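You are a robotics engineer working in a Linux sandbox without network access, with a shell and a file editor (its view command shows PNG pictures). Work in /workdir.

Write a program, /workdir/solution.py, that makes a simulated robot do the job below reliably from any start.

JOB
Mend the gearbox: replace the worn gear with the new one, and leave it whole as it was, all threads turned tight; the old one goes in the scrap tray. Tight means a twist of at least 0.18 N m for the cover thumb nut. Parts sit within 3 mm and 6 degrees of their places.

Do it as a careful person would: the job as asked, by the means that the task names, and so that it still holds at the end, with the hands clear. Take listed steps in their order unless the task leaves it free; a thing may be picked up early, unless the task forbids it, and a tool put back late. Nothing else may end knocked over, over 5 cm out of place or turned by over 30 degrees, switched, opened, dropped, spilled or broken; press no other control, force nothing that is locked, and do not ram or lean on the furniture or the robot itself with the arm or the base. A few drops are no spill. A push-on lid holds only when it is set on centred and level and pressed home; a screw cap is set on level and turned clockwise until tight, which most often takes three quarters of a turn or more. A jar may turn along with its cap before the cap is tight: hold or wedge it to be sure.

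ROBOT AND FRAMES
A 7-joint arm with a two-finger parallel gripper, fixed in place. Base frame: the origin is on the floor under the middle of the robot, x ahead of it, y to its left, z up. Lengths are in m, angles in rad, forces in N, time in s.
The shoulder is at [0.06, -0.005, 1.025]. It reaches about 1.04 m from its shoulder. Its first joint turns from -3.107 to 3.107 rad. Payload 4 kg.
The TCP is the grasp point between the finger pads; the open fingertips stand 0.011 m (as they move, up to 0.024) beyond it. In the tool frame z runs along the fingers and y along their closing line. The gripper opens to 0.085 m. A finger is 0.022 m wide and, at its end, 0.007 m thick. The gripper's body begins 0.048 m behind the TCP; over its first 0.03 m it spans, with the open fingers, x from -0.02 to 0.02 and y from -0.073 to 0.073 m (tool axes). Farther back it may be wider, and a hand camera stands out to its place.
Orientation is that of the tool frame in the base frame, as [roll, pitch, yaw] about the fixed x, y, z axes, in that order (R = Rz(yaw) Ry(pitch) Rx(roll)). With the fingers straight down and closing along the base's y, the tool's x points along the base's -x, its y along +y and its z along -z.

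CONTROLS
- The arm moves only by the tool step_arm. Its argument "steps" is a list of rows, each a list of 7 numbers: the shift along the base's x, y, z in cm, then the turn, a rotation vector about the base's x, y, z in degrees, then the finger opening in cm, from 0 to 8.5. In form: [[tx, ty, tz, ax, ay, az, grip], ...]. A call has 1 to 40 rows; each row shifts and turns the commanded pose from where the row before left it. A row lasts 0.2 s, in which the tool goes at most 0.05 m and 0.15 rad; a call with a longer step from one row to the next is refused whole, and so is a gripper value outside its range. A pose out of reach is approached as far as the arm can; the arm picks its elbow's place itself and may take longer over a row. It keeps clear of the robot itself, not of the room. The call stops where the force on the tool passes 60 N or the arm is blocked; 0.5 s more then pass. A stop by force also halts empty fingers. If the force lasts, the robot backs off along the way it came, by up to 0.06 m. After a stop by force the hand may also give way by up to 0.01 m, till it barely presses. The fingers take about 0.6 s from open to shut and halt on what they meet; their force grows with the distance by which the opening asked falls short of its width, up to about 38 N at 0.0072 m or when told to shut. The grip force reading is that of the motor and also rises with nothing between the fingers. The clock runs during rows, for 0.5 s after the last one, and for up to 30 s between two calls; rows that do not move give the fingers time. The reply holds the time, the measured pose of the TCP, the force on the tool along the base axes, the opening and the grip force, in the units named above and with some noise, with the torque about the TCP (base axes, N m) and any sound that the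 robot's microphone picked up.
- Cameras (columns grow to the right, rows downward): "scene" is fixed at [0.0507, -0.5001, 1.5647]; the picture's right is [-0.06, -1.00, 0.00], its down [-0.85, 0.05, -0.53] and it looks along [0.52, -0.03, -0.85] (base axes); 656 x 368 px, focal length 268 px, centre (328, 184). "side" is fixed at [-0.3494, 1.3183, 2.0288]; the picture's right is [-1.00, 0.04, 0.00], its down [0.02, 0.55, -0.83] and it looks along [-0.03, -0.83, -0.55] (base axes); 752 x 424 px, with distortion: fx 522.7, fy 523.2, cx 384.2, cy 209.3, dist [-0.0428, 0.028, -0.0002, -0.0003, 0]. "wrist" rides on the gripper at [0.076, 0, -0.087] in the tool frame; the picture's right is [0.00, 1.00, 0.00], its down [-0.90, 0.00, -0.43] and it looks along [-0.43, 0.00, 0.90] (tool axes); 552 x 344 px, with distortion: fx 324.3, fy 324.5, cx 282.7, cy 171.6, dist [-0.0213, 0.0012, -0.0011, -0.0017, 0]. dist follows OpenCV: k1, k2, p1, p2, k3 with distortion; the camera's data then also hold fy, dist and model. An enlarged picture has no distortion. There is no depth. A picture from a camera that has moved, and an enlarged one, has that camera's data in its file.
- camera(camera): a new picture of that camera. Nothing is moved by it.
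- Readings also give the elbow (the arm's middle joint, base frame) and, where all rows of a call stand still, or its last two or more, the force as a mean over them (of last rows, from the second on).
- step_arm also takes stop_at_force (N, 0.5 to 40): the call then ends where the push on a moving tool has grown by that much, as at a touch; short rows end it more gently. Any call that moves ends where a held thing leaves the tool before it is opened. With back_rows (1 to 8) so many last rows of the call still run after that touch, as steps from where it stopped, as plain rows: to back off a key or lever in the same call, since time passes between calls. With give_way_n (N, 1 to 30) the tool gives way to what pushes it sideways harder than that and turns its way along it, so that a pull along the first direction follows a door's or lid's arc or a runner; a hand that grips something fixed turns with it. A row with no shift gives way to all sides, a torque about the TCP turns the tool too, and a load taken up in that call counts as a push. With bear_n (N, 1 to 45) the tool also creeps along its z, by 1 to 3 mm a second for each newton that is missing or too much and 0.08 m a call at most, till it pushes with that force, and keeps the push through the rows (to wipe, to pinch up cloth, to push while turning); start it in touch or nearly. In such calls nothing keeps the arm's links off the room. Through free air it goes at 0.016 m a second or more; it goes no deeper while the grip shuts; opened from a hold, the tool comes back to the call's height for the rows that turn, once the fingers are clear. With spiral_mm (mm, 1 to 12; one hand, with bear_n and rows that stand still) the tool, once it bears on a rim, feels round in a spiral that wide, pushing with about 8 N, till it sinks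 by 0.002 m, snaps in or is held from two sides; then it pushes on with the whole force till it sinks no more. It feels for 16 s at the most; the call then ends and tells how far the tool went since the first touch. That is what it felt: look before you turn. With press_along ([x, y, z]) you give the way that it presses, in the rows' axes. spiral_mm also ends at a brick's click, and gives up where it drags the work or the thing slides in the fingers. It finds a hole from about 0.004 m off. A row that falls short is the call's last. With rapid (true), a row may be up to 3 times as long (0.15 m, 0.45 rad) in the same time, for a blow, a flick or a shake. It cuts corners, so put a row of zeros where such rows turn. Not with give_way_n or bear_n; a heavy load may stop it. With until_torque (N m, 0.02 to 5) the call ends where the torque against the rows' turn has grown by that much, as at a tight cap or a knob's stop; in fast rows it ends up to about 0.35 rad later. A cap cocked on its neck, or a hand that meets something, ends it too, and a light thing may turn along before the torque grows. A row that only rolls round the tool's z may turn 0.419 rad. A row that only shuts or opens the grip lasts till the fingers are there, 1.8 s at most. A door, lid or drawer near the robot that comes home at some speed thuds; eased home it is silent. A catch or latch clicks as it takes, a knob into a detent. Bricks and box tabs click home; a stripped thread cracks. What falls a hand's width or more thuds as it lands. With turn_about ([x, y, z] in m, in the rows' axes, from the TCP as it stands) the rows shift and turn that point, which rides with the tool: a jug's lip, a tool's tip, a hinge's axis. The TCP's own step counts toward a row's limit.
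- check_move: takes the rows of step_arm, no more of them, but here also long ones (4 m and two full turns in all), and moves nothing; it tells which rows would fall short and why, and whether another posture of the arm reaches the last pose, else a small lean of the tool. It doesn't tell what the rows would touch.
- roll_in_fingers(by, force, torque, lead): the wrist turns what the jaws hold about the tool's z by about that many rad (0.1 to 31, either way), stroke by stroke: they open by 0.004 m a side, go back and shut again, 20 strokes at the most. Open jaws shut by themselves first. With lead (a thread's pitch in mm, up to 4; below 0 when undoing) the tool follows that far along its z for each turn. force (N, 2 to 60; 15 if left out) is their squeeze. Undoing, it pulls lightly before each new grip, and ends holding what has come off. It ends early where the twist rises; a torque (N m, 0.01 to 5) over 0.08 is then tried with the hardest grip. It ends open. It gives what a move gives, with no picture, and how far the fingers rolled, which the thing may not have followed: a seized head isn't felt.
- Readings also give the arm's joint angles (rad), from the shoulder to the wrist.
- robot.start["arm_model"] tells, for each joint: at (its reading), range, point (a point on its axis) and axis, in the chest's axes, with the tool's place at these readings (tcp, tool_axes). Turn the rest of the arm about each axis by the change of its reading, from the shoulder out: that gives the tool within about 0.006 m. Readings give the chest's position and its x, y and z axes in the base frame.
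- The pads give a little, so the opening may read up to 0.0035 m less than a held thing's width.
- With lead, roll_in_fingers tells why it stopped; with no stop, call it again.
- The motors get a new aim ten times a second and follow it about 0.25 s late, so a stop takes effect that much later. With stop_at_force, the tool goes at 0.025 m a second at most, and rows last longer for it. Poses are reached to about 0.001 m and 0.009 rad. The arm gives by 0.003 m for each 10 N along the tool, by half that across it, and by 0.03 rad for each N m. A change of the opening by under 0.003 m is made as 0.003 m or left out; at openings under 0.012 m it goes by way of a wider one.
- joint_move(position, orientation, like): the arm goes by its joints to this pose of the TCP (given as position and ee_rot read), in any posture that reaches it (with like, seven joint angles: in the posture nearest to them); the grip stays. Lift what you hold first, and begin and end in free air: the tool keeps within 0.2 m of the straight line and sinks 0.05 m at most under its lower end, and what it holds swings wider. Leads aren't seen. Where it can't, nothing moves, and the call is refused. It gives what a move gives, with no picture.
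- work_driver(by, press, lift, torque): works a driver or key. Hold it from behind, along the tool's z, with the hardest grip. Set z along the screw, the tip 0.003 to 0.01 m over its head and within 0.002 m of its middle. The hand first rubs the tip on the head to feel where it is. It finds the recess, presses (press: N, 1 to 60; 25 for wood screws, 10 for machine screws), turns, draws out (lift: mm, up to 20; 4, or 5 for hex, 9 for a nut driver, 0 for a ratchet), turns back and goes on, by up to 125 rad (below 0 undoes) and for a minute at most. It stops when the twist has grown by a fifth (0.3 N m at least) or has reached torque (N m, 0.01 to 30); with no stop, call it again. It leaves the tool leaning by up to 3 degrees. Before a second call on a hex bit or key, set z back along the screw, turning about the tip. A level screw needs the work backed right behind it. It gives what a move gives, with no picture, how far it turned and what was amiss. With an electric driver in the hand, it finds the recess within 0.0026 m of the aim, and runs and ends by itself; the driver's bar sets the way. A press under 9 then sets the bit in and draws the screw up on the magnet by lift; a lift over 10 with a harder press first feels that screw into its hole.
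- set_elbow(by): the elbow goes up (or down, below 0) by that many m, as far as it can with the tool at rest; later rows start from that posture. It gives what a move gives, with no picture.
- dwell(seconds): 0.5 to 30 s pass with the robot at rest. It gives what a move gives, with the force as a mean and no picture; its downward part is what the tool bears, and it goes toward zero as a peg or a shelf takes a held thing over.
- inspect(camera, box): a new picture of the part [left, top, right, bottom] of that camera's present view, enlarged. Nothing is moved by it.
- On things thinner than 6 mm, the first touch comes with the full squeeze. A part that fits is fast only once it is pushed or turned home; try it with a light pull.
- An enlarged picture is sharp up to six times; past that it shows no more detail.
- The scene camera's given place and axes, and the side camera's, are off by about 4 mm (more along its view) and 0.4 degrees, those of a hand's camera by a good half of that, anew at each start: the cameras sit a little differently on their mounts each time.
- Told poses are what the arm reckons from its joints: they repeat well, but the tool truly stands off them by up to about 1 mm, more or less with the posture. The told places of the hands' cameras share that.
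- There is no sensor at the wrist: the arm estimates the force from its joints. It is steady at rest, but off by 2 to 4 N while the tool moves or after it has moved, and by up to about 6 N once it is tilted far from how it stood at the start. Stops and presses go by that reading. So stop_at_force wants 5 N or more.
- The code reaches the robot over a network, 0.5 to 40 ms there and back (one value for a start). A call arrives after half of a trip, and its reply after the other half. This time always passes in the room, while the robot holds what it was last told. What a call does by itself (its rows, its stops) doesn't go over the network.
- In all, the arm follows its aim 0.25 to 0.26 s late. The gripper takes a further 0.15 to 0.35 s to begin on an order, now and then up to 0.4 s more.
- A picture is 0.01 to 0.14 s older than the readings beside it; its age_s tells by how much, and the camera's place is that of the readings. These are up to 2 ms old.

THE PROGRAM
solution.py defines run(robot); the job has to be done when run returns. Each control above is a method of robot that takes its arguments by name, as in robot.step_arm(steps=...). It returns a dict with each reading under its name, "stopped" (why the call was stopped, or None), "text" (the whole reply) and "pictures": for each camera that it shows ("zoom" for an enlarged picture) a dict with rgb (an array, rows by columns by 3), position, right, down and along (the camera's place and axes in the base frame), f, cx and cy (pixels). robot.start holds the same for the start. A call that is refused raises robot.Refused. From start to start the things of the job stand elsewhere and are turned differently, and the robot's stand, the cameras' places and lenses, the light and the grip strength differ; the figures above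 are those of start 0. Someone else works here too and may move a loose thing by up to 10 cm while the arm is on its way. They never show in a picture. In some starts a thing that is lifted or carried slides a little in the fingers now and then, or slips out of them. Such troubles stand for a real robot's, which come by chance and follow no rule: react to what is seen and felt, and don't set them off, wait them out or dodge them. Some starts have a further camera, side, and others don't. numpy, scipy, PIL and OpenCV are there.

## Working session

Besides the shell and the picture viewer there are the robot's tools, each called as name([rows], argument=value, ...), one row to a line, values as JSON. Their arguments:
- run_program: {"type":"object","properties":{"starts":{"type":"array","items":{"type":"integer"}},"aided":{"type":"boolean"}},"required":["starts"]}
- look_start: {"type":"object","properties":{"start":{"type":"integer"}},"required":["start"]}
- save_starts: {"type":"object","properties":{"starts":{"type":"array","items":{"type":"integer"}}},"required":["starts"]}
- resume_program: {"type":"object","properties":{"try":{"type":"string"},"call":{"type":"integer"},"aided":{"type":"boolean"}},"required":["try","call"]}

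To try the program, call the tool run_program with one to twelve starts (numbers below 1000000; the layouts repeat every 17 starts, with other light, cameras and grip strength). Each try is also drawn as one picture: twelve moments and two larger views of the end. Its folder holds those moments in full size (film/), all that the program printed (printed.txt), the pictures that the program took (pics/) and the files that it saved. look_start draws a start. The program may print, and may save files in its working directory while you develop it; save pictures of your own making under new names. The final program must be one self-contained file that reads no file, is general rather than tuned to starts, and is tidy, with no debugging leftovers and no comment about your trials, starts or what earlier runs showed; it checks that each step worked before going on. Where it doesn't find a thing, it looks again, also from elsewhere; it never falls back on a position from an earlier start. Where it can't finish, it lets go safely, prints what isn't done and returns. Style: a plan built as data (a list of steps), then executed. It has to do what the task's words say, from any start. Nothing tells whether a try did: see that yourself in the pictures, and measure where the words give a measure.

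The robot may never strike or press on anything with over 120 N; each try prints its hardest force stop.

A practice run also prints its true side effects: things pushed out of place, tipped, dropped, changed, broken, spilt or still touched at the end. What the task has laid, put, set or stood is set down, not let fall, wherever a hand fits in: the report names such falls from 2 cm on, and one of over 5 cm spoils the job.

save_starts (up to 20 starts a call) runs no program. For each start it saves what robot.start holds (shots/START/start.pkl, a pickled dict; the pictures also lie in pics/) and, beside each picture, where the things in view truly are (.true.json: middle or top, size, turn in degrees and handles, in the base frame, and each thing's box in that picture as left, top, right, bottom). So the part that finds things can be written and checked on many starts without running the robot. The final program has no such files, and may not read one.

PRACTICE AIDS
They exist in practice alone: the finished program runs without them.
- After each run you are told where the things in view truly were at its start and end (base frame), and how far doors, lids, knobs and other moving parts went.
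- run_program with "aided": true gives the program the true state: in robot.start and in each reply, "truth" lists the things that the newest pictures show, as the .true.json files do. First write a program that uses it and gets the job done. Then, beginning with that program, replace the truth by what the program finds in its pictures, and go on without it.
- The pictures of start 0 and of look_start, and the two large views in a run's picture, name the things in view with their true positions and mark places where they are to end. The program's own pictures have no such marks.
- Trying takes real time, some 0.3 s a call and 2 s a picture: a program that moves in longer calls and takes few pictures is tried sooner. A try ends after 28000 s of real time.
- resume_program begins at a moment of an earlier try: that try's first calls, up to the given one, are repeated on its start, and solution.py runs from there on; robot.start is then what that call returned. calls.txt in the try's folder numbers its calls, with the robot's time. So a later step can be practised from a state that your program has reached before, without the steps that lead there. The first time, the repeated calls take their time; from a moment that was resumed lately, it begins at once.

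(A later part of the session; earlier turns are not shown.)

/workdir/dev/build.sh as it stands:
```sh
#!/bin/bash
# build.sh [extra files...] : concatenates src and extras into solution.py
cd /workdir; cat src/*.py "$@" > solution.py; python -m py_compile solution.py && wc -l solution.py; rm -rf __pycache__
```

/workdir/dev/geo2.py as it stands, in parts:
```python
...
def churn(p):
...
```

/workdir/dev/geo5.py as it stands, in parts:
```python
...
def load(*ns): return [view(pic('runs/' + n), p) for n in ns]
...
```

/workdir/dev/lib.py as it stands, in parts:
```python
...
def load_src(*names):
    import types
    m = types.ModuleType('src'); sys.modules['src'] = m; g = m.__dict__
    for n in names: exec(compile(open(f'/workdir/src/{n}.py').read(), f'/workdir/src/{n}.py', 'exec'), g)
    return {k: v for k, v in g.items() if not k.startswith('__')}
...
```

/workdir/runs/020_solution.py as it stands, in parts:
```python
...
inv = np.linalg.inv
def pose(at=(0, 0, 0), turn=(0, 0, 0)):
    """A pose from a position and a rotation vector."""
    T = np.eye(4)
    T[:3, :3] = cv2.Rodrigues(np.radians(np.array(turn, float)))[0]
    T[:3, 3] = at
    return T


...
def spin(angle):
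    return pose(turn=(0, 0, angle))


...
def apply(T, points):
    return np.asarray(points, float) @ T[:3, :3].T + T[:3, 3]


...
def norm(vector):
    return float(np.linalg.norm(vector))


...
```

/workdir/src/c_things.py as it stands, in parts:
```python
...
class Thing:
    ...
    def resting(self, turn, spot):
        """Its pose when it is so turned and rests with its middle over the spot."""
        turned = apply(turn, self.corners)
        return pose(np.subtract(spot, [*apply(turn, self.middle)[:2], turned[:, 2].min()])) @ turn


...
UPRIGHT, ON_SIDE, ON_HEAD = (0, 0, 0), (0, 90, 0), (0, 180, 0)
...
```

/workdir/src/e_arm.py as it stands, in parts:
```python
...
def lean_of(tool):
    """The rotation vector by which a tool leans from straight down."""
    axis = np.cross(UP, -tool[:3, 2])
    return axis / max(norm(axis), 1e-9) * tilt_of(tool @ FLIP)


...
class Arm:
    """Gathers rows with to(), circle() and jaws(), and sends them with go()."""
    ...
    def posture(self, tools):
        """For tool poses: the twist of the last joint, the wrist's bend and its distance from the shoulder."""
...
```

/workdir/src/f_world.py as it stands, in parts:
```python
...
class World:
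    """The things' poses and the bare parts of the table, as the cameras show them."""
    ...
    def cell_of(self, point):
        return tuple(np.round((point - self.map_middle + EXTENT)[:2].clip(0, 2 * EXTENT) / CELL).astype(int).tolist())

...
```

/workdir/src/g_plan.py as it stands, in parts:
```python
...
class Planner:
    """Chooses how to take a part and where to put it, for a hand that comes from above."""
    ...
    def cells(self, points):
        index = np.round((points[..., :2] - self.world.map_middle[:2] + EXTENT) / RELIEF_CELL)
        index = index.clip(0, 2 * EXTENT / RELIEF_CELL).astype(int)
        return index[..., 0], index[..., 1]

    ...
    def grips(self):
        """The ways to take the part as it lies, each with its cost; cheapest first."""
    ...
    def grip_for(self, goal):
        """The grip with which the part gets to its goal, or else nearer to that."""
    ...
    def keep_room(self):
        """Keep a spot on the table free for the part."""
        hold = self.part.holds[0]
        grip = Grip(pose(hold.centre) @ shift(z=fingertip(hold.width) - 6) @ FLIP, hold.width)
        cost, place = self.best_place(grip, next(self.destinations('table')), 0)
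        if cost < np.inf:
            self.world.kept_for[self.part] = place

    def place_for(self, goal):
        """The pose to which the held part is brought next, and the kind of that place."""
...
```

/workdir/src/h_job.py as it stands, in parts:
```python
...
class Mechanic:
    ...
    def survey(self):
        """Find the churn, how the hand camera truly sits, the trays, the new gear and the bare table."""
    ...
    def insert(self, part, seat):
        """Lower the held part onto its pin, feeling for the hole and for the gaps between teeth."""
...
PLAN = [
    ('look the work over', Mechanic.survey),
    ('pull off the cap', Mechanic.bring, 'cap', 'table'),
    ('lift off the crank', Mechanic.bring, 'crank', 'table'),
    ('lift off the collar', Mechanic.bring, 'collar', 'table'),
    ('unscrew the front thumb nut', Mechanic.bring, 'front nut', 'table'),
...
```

```bash
cd /workdir; cat > dev/t_drop.py <<'E'
"""kinematic planning from random dropped poses on real maps"""
import sys; sys.path.insert(0,'/workdir/dev')
from replay import *
SRC = sorted(f[:-3] for f in os.listdir('/workdir/src') if f.endswith('.py'))
N=load_src(*SRC); globals().update({k:v for k,v in N.items() if k not in('run','replay')})
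import collections
rng=np.random.default_rng(int(os.environ.get('SEED',0))); stats=collections.defaultdict(list)
def hop(w,arm,part,goal):
    grip=Planner(w,part).grip_for(goal); t0=part.pose@grip.tool
    arm.tool=t0; arm.twist=arm.posture(t0)[0]; arm.opening=grip.width; w.held,w.in_hand=part,inv(grip.tool)
    try: place,kind=Planner(w,part).place_for(goal)
    finally: w.held=None
    part.pose=place; t1=place@grip.tool; arm.twist=arm.posture(t1)[0]
    return kind, f'{norm(lean_of(t0)):.0f}/{norm(lean_of(t1)):.0f}'
def world(run):
    start,poses,*maps=pickle.load(open(f'/workdir/runs/{run}/survey.pkl','rb'))
    class Rb: pass
    rb=Rb(); rb.start=start; arm=Arm(rb); w=World(rb,arm); arm.twist=0
    for k,p in poses.items(): w.things[k].pose=p
    w.map_middle,w.top,w.bare,w.blocked=maps
    Planner(w,w.things['cover']).keep_room()
    return w,arm
if __name__=='__main__':
  for run in sys.argv[1:]:
    w,arm=world(run)
    for _,fn,*a in PLAN:
        if not a: continue
        part=w.things[a[0]]; before=part.pose; hop(w,arm,part,a[1]); after=part.pose
        for rest in (UPRIGHT,*part.rests):
            P=Planner(w,part)
            for _ in range(200):
                spot=before[:3,3]+rng.uniform()*(after[:3,3]-before[:3,3])+rng.normal(0,35,3); spot[2]=w.table
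                place=part.resting(spin(rng.uniform(0,360))@pose(turn=rest),spot)
                pts=apply(place,part.skin)
                if (P.relief_without[2][P.cells(pts)]<1).all() and w.top[w.cell_of(spot)]: break
            else: continue
            part.pose=place; way=[]; t0=time.time()
            try:
                for _ in range(4):
                    kind,l=hop(w,arm,part,a[1]); way.append(kind+l)
                    if kind==a[1]: break
                else: way.append('FAIL loop')
            except Trouble as e: way.append('FAIL'+(' nogrip' if not Planner(w,part).grips() else ' noplace'))
            ok='FAIL' not in way[-1]
            stats[part.name,rest].append(ok)
            if not ok: print(run,a,rest,apply(inv(w.churn.pose),spot)[:2].round(),way,f'{time.time()-t0:.0f}s')
            part.pose=after
  for k,v in stats.items(): print(k,f'{sum(v)}/{len(v)}',end='; ')
E
export OMP_NUM_THREADS=1 OPENBLAS_NUM_THREADS=1; (python dev/t_drop.py 020_start0 020_start7 > /tmp/f0.txt 2>&1 &); python dev/t_drop.py 020_start5 020_start14; sleep 10; echo; cat /tmp/f0.txt
```

```text
020_start5 ['cap', 'table'] (0, 90, 0) [111.   2.] ['FAIL nogrip'] 0s
020_start5 ['cap', 'table'] (0, 180, 0) [209.  55.] ['FAIL noplace'] 0s
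020_start5 ['crank', 'table'] (90, 0, 0) [-188.   38.] ['FAIL nogrip'] 0s
020_start5 ['crank', 'table'] (-90, 0, 0) [-148.   24.] ['FAIL noplace'] 0s
020_start5 ['collar', 'table'] (0, 90, 0) [125. -28.] ['FAIL nogrip'] 0s
020_start5 ['front nut', 'table'] (0, 180, 0) [-133. -131.] ['on its side38/53', 'on its side8/8', 'on its side8/8', 'on its side8/8', 'FAIL loop'] 2s
020_start5 ['left nut', 'table'] (0, 90, 0) [  66. -141.] ['FAIL noplace'] 0s
020_start5 ['left nut', 'table'] (0, 180, 0) [-95. -60.] ['FAIL nogrip'] 0s
020_start5 ['pinion', 'table'] (0, 102, 0) [162.  67.] ['FAIL nogrip'] 0s
020_start5 ['green gear', 'table'] (0, 90, 0) [104. -79.] ['FAIL nogrip'] 0s
020_start5 ['green gear', 'table'] (0, 142, 0) [ -26. -174.] ['on its side1/52', 'on its side8/8', 'on its side8/8', 'on its side8/8', 'FAIL loop'] 2s
020_start5 ['green gear', 'table'] (0, 180, 0) [ -66. -132.] ['FAIL noplace'] 0s
020_start5 ['new gear', 'seat'] (0, 90, 0) [-190.  -75.] ['on its side0/0', 'on its side0/0', 'on its side0/0', 'on its side0/0', 'FAIL loop'] 2s
020_start5 ['new gear', 'seat'] (0, 180, 0) [-117.  -66.] ['FAIL noplace'] 0s
020_start5 ['green gear', 'seat'] (0, 90, 0) [ -37. -116.] ['FAIL nogrip'] 0s
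020_start5 ['green gear', 'seat'] (0, 142, 0) [ -75. -116.] ['FAIL noplace'] 0s
020_start5 ['green gear', 'seat'] (0, 180, 0) [ -54. -139.] ['FAIL noplace'] 0s
020_start5 ['pinion', 'seat'] (0, 102, 0) [116. 113.] ['FAIL nogrip'] 0s
020_start5 ['cover', 'seat'] (0, 0, 0) [-432.    9.] ['FAIL noplace'] 0s
020_start5 ['left nut', 'seat'] (0, 0, 0) [ 57. -92.] ['FAIL noplace'] 0s
020_start5 ['left nut', 'seat'] (0, 90, 0) [  54. -123.] ['on its side15/15', 'on its side15/15', 'on its side15/15', 'on its side15/15', 'FAIL loop'] 2s
020_start5 ['left nut', 'seat'] (0, 180, 0) [ -17. -112.] ['FAIL noplace'] 0s
020_start5 ['front nut', 'seat'] (0, 0, 0) [-48. -97.] ['FAIL noplace'] 0s
020_start5 ['front nut', 'seat'] (0, 90, 0) [ -95. -127.] ['FAIL noplace'] 0s
020_start5 ['front nut', 'seat'] (0, 180, 0) [ -20. -133.] ['FAIL noplace'] 0s
020_start5 ['collar', 'seat'] (0, 90, 0) [  95. -144.] ['on its side8/8', 'on its side0/0', 'on its side0/0', 'on its side0/0', 'FAIL loop'] 2s
020_start5 ['crank', 'seat'] (90, 0, 0) [-181.   93.] ['on its side22/22', 'on its side15/15', 'on its side15/15', 'on its side15/15', 'FAIL loop'] 2s
020_start5 ['crank', 'seat'] (-90, 0, 0) [-197.   35.] ['FAIL nogrip'] 0s
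020_start5 ['cap', 'seat'] (0, 90, 0) [119.  28.] ['FAIL nogrip'] 0s
020_start5 ['cap', 'seat'] (0, 180, 0) [185. -46.] ['FAIL noplace'] 1s
020_start14 ['cap', 'table'] (0, 90, 0) [134. -23.] ['FAIL nogrip'] 0s
020_start14 ['cap', 'table'] (0, 180, 0) [181. -29.] ['FAIL noplace'] 0s
020_start14 ['crank', 'table'] (90, 0, 0) [142.  10.] ['FAIL nogrip'] 0s
020_start14 ['collar', 'table'] (0, 90, 0) [-120.  -18.] ['on its side23/23', 'on its side15/15', 'on its side15/15', 'on its side15/15', 'FAIL loop'] 2s
020_start14 ['front nut', 'table'] (0, 90, 0) [ 134. -102.] ['on its side15/15', 'on its side15/15', 'on its side15/15', 'on its side15/15', 'FAIL loop'] 2s
020_start14 ['front nut', 'table'] (0, 180, 0) [ 142. -113.] ['FAIL noplace'] 1s
020_start14 ['left nut', 'table'] (0, 90, 0) [-95.  58.] ['FAIL nogrip'] 0s
020_start14 ['left nut', 'table'] (0, 180, 0) [  63. -122.] ['FAIL noplace'] 0s
020_start14 ['pinion', 'table'] (0, 102, 0) [ -71. -111.] ['FAIL nogrip'] 0s
020_start14 ['green gear', 'table'] (0, 142, 0) [-233. -175.] ['on its side14/38', 'on its side8/8', 'on its side8/8', 'on its side8/8', 'FAIL loop'] 2s
020_start14 ['green gear', 'table'] (0, 180, 0) [-195. -128.] ['on its side30/60', 'on its side8/8', 'on its side8/8', 'on its side8/8', 'FAIL loop'] 2s
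020_start14 ['new gear', 'seat'] (0, 90, 0) [-131.  -49.] ['on its side15/15', 'on its side8/8', 'on its side0/0', 'on its side0/0', 'FAIL loop'] 2s
020_start14 ['green gear', 'seat'] (0, 90, 0) [ -49. -119.] ['FAIL nogrip'] 0s
020_start14 ['green gear', 'seat'] (0, 142, 0) [-125.  -30.] ['FAIL noplace'] 0s
020_start14 ['green gear', 'seat'] (0, 180, 0) [-225. -124.] ['FAIL noplace'] 1s
020_start14 ['pinion', 'seat'] (0, 102, 0) [-123. -105.] ['FAIL nogrip'] 0s
020_start14 ['left nut', 'seat'] (0, 0, 0) [  26. -138.] ['FAIL noplace'] 0s
020_start14 ['left nut', 'seat'] (0, 90, 0) [  32. -116.] ['FAIL nogrip'] 0s
020_start14 ['left nut', 'seat'] (0, 180, 0) [  48. -137.] ['FAIL noplace'] 0s
020_start14 ['front nut', 'seat'] (0, 90, 0) [ 94. -66.] ['FAIL nogrip'] 0s
020_start14 ['front nut', 'seat'] (0, 180, 0) [ 126. -132.] ['on its side38/52', 'on its side8/8', 'on its side8/8', 'on its side8/8', 'FAIL loop'] 2s
020_start14 ['collar', 'seat'] (0, 90, 0) [-180.  -60.] ['on its side8/8', 'on its side8/8', 'on its side8/8', 'on its side8/8', 'FAIL loop'] 2s
020_start14 ['crank', 'seat'] (90, 0, 0) [193.  29.] ['FAIL nogrip'] 0s
020_start14 ['cap', 'seat'] (0, 90, 0) [148.  24.] ['FAIL nogrip'] 0s
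020_start14 ['cap', 'seat'] (0, 180, 0) [106.   2.] ['FAIL noplace'] 0s
('cap', (0, 0, 0)) 4/4; ('cap', (0, 90, 0)) 0/4; ('cap', (0, 180, 0)) 0/4; ('crank', (0, 0, 0)) 4/4; ('crank', (90, 0, 0)) 0/4; ('crank', (-90, 0, 0)) 2/4; ('collar', (0, 0, 0)) 4/4; ('collar', (0, 90, 0)) 0/4; ('front thumb nut', (0, 0, 0)) 3/4; ('front thumb nut', (0, 90, 0)) 1/4; ('front thumb nut', (0, 180, 0)) 0/4; ('left thumb nut', (0, 0, 0)) 2/4; ('left thumb nut', (0, 90, 0)) 0/4; ('left thumb nut', (0, 180, 0)) 0/4; ('cover', (0, 0, 0)) 3/4; ('pinion', (0, 0, 0)) 4/4; ('pinion', (0, 102, 0)) 0/4; ('green gear', (0, 0, 0)) 4/4; ('green gear', (0, 90, 0)) 1/4; ('green gear', (0, 142, 0)) 0/4; ('green gear', (0, 180, 0)) 0/4; ('worn gear', (0, 0, 0)) 2/2; ('worn gear', (0, 90, 0)) 2/2; ('worn gear', (0, 150, 0)) 1/1; ('worn gear', (0, 180, 0)) 2/2; ('new gear', (0, 0, 0)) 1/1; ('new gear', (0, 90, 0)) 0/2; ('new gear', (0, 180, 0)) 0/1; 
020_start0 ['cap', 'table'] (0, 90, 0) [111.   2.] ['FAIL nogrip'] 0s
020_start0 ['cap', 'table'] (0, 180, 0) [209.  56.] ['FAIL noplace'] 0s
020_start0 ['crank', 'table'] (90, 0, 0) [147.  49.] ['FAIL nogrip'] 0s
020_start0 ['crank', 'table'] (-90, 0, 0) [184.  22.] ['FAIL noplace'] 0s
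020_start0 ['front nut', 'table'] (0, 90, 0) [-173. -143.] ['on its side15/15', 'on its side15/15', 'on its side15/15', 'on its side15/15', 'FAIL loop'] 2s
020_start0 ['front nut', 'table'] (0, 180, 0) [ -32. -136.] ['on its side38/52', 'on its side15/15', 'on its side15/15', 'on its side15/15', 'FAIL loop'] 2s
020_start0 ['left nut', 'table'] (0, 90, 0) [-117.  -13.] ['FAIL nogrip'] 0s
020_start0 ['left nut', 'table'] (0, 180, 0) [-110.    3.] ['on its side30/60', 'on its side22/22', 'on its side15/15', 'on its side15/15', 'FAIL loop'] 2s
020_start0 ['pinion', 'table'] (0, 0, 0) [-38. 101.] ['FAIL nogrip'] 0s
020_start0 ['pinion', 'table'] (0, 102, 0) [  59. -121.] ['on its side19/19', 'on its side12/12', 'on its side12/12', 'on its side12/12', 'FAIL loop'] 2s
020_start0 ['green gear', 'table'] (0, 142, 0) [-135.  -16.] ['FAIL nogrip'] 0s
020_start0 ['green gear', 'table'] (0, 180, 0) [-359.   14.] ['FAIL noplace'] 1s
020_start0 ['worn gear', 'scrap tray'] (0, 90, 0) [167.  28.] ['FAIL nogrip'] 0s
020_start0 ['worn gear', 'scrap tray'] (0, 150, 0) [115. -64.] ['FAIL nogrip'] 0s
020_start0 ['new gear', 'seat'] (0, 90, 0) [-118.  -63.] ['on its side30/30', 'on its side0/0', 'on its side0/0', 'on its side0/0', 'FAIL loop'] 2s
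020_start0 ['green gear', 'seat'] (0, 142, 0) [-364.  -21.] ['on its side14/38', 'on its side8/8', 'on its side8/8', 'on its side8/8', 'FAIL loop'] 2s
020_start0 ['green gear', 'seat'] (0, 180, 0) [-348.   33.] ['on its side30/60', 'on its side0/0', 'on its side8/8', 'on its side8/8', 'FAIL loop'] 2s
020_start0 ['pinion', 'seat'] (0, 102, 0) [  97. -144.] ['on its side3/3', 'on its side3/3', 'on its side3/3', 'on its side3/3', 'FAIL loop'] 2s
020_start0 ['left nut', 'seat'] (0, 90, 0) [-97. -91.] ['FAIL nogrip'] 0s
020_start0 ['left nut', 'seat'] (0, 180, 0) [-153.  -28.] ['FAIL noplace'] 0s
020_start0 ['front nut', 'seat'] (0, 90, 0) [-130.  -70.] ['on its side15/15', 'on its side15/15', 'on its side15/15', 'on its side15/15', 'FAIL loop'] 2s
020_start0 ['front nut', 'seat'] (0, 180, 0) [-101. -141.] ['FAIL noplace'] 1s
020_start0 ['collar', 'seat'] (0, 90, 0) [ 193. -107.] ['on its side0/0', 'on its side0/0', 'on its side0/0', 'on its side0/0', 'FAIL loop'] 2s
020_start0 ['crank', 'seat'] (0, 0, 0) [91. 76.] ['FAIL noplace'] 0s
020_start0 ['crank', 'seat'] (90, 0, 0) [183.  75.] ['FAIL nogrip'] 0s
020_start0 ['crank', 'seat'] (-90, 0, 0) [227.  87.] ['FAIL noplace'] 0s
020_start0 ['cap', 'seat'] (0, 0, 0) [115.  66.] ['FAIL noplace'] 0s
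020_start0 ['cap', 'seat'] (0, 90, 0) [108.  73.] ['FAIL nogrip'] 0s
020_start0 ['cap', 'seat'] (0, 180, 0) [152.  -2.] ['FAIL noplace'] 0s
020_start7 ['cap', 'table'] (0, 180, 0) [-124.   49.] ['FAIL noplace'] 0s
020_start7 ['crank', 'table'] (90, 0, 0) [149. -32.] ['on its side22/22', 'on its side8/8', 'on its side8/8', 'on its side8/8', 'FAIL loop'] 2s
020_start7 ['collar', 'table'] (0, 90, 0) [-61. -87.] ['FAIL nogrip'] 0s
020_start7 ['front nut', 'table'] (0, 90, 0) [-134.   87.] ['FAIL nogrip'] 0s
020_start7 ['front nut', 'table'] (0, 180, 0) [-209.   59.] ['FAIL noplace'] 0s
020_start7 ['left nut', 'table'] (0, 90, 0) [-88. -97.] ['FAIL nogrip'] 0s
020_start7 ['left nut', 'table'] (0, 180, 0) [-95. -65.] ['FAIL noplace'] 0s
020_start7 ['pinion', 'table'] (0, 102, 0) [-110.   13.] ['FAIL nogrip'] 0s
020_start7 ['green gear', 'table'] (0, 90, 0) [-155.   91.] ['FAIL nogrip'] 0s
020_start7 ['green gear', 'table'] (0, 142, 0) [-158.  143.] ['FAIL nogrip'] 0s
020_start7 ['green gear', 'table'] (0, 180, 0) [-99.  80.] ['FAIL nogrip'] 0s
020_start7 ['green gear', 'seat'] (0, 90, 0) [-118.   66.] ['on its side8/8', 'on its side8/8', 'on its side8/8', 'on its side8/8', 'FAIL loop'] 2s
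020_start7 ['green gear', 'seat'] (0, 142, 0) [-98. 120.] ['FAIL nogrip'] 0s
020_start7 ['green gear', 'seat'] (0, 180, 0) [-127.   32.] ['FAIL nogrip'] 0s
020_start7 ['pinion', 'seat'] (0, 102, 0) [-109.   53.] ['FAIL nogrip'] 0s
020_start7 ['left nut', 'seat'] (0, 0, 0) [-50. -97.] ['table38/38', 'table38/38', 'table38/38', 'table38/38', 'FAIL loop'] 1s
020_start7 ['left nut', 'seat'] (0, 90, 0) [-151. -138.] ['table38/53', 'table60/60', 'table60/60', 'table60/60', 'FAIL loop'] 1s
020_start7 ['left nut', 'seat'] (0, 180, 0) [-176.  -78.] ['FAIL noplace'] 0s
020_start7 ['front nut', 'seat'] (0, 90, 0) [-170.   61.] ['on its side15/15', 'on its side8/8', 'on its side8/8', 'on its side8/8', 'FAIL loop'] 2s
020_start7 ['front nut', 'seat'] (0, 180, 0) [-217.   69.] ['FAIL noplace'] 0s
020_start7 ['collar', 'seat'] (0, 90, 0) [-48. -98.] ['on its side38/38', 'on its side8/8', 'on its side8/8', 'on its side8/8', 'FAIL loop'] 2s
020_start7 ['crank', 'seat'] (90, 0, 0) [ 166. -142.] ['on its side0/0', 'on its side0/0', 'on its side0/0', 'on its side0/0', 'FAIL loop'] 2s
020_start7 ['crank', 'seat'] (-90, 0, 0) [ 218. -108.] ['FAIL nogrip'] 0s
020_start7 ['cap', 'seat'] (0, 90, 0) [-175.   28.] ['on its side0/0', 'on its side0/0', 'on its side0/0', 'on its side0/0', 'FAIL loop'] 2s
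020_start7 ['cap', 'seat'] (0, 180, 0) [-103.   -6.] ['FAIL noplace'] 0s
('cap', (0, 0, 0)) 3/4; ('cap', (0, 90, 0)) 1/4; ('cap', (0, 180, 0)) 0/4; ('crank', (0, 0, 0)) 3/4; ('crank', (90, 0, 0)) 0/4; ('crank', (-90, 0, 0)) 1/4; ('collar', (0, 0, 0)) 4/4; ('collar', (0, 90, 0)) 1/4; ('front thumb nut', (0, 0, 0)) 4/4; ('front thumb nut', (0, 90, 0)) 0/4; ('front thumb nut', (0, 180, 0)) 0/4; ('left thumb nut', (0, 0, 0)) 3/4; ('left thumb nut', (0, 90, 0)) 0/4; ('left thumb nut', (0, 180, 0)) 0/4; ('cover', (0, 0, 0)) 4/4; ('pinion', (0, 0, 0)) 3/4; ('pinion', (0, 102, 0)) 0/4; ('green gear', (0, 0, 0)) 4/4; ('green gear', (0, 90, 0)) 2/4; ('green gear', (0, 142, 0)) 0/4; ('green gear', (0, 180, 0)) 0/4; ('worn gear', (0, 0, 0)) 1/1; ('worn gear', (0, 90, 0)) 1/2; ('worn gear', (0, 150, 0)) 0/1; ('worn gear', (0, 180, 0)) 1/1; ('new gear', (0, 0, 0)) 2/2; ('new gear', (0, 90, 0)) 1/2; 
```

```bash
cd /workdir; dev/build.sh dev/hooks.py; cp solution.py runs/021_solution.py
```

```text
1820 solution.py
```

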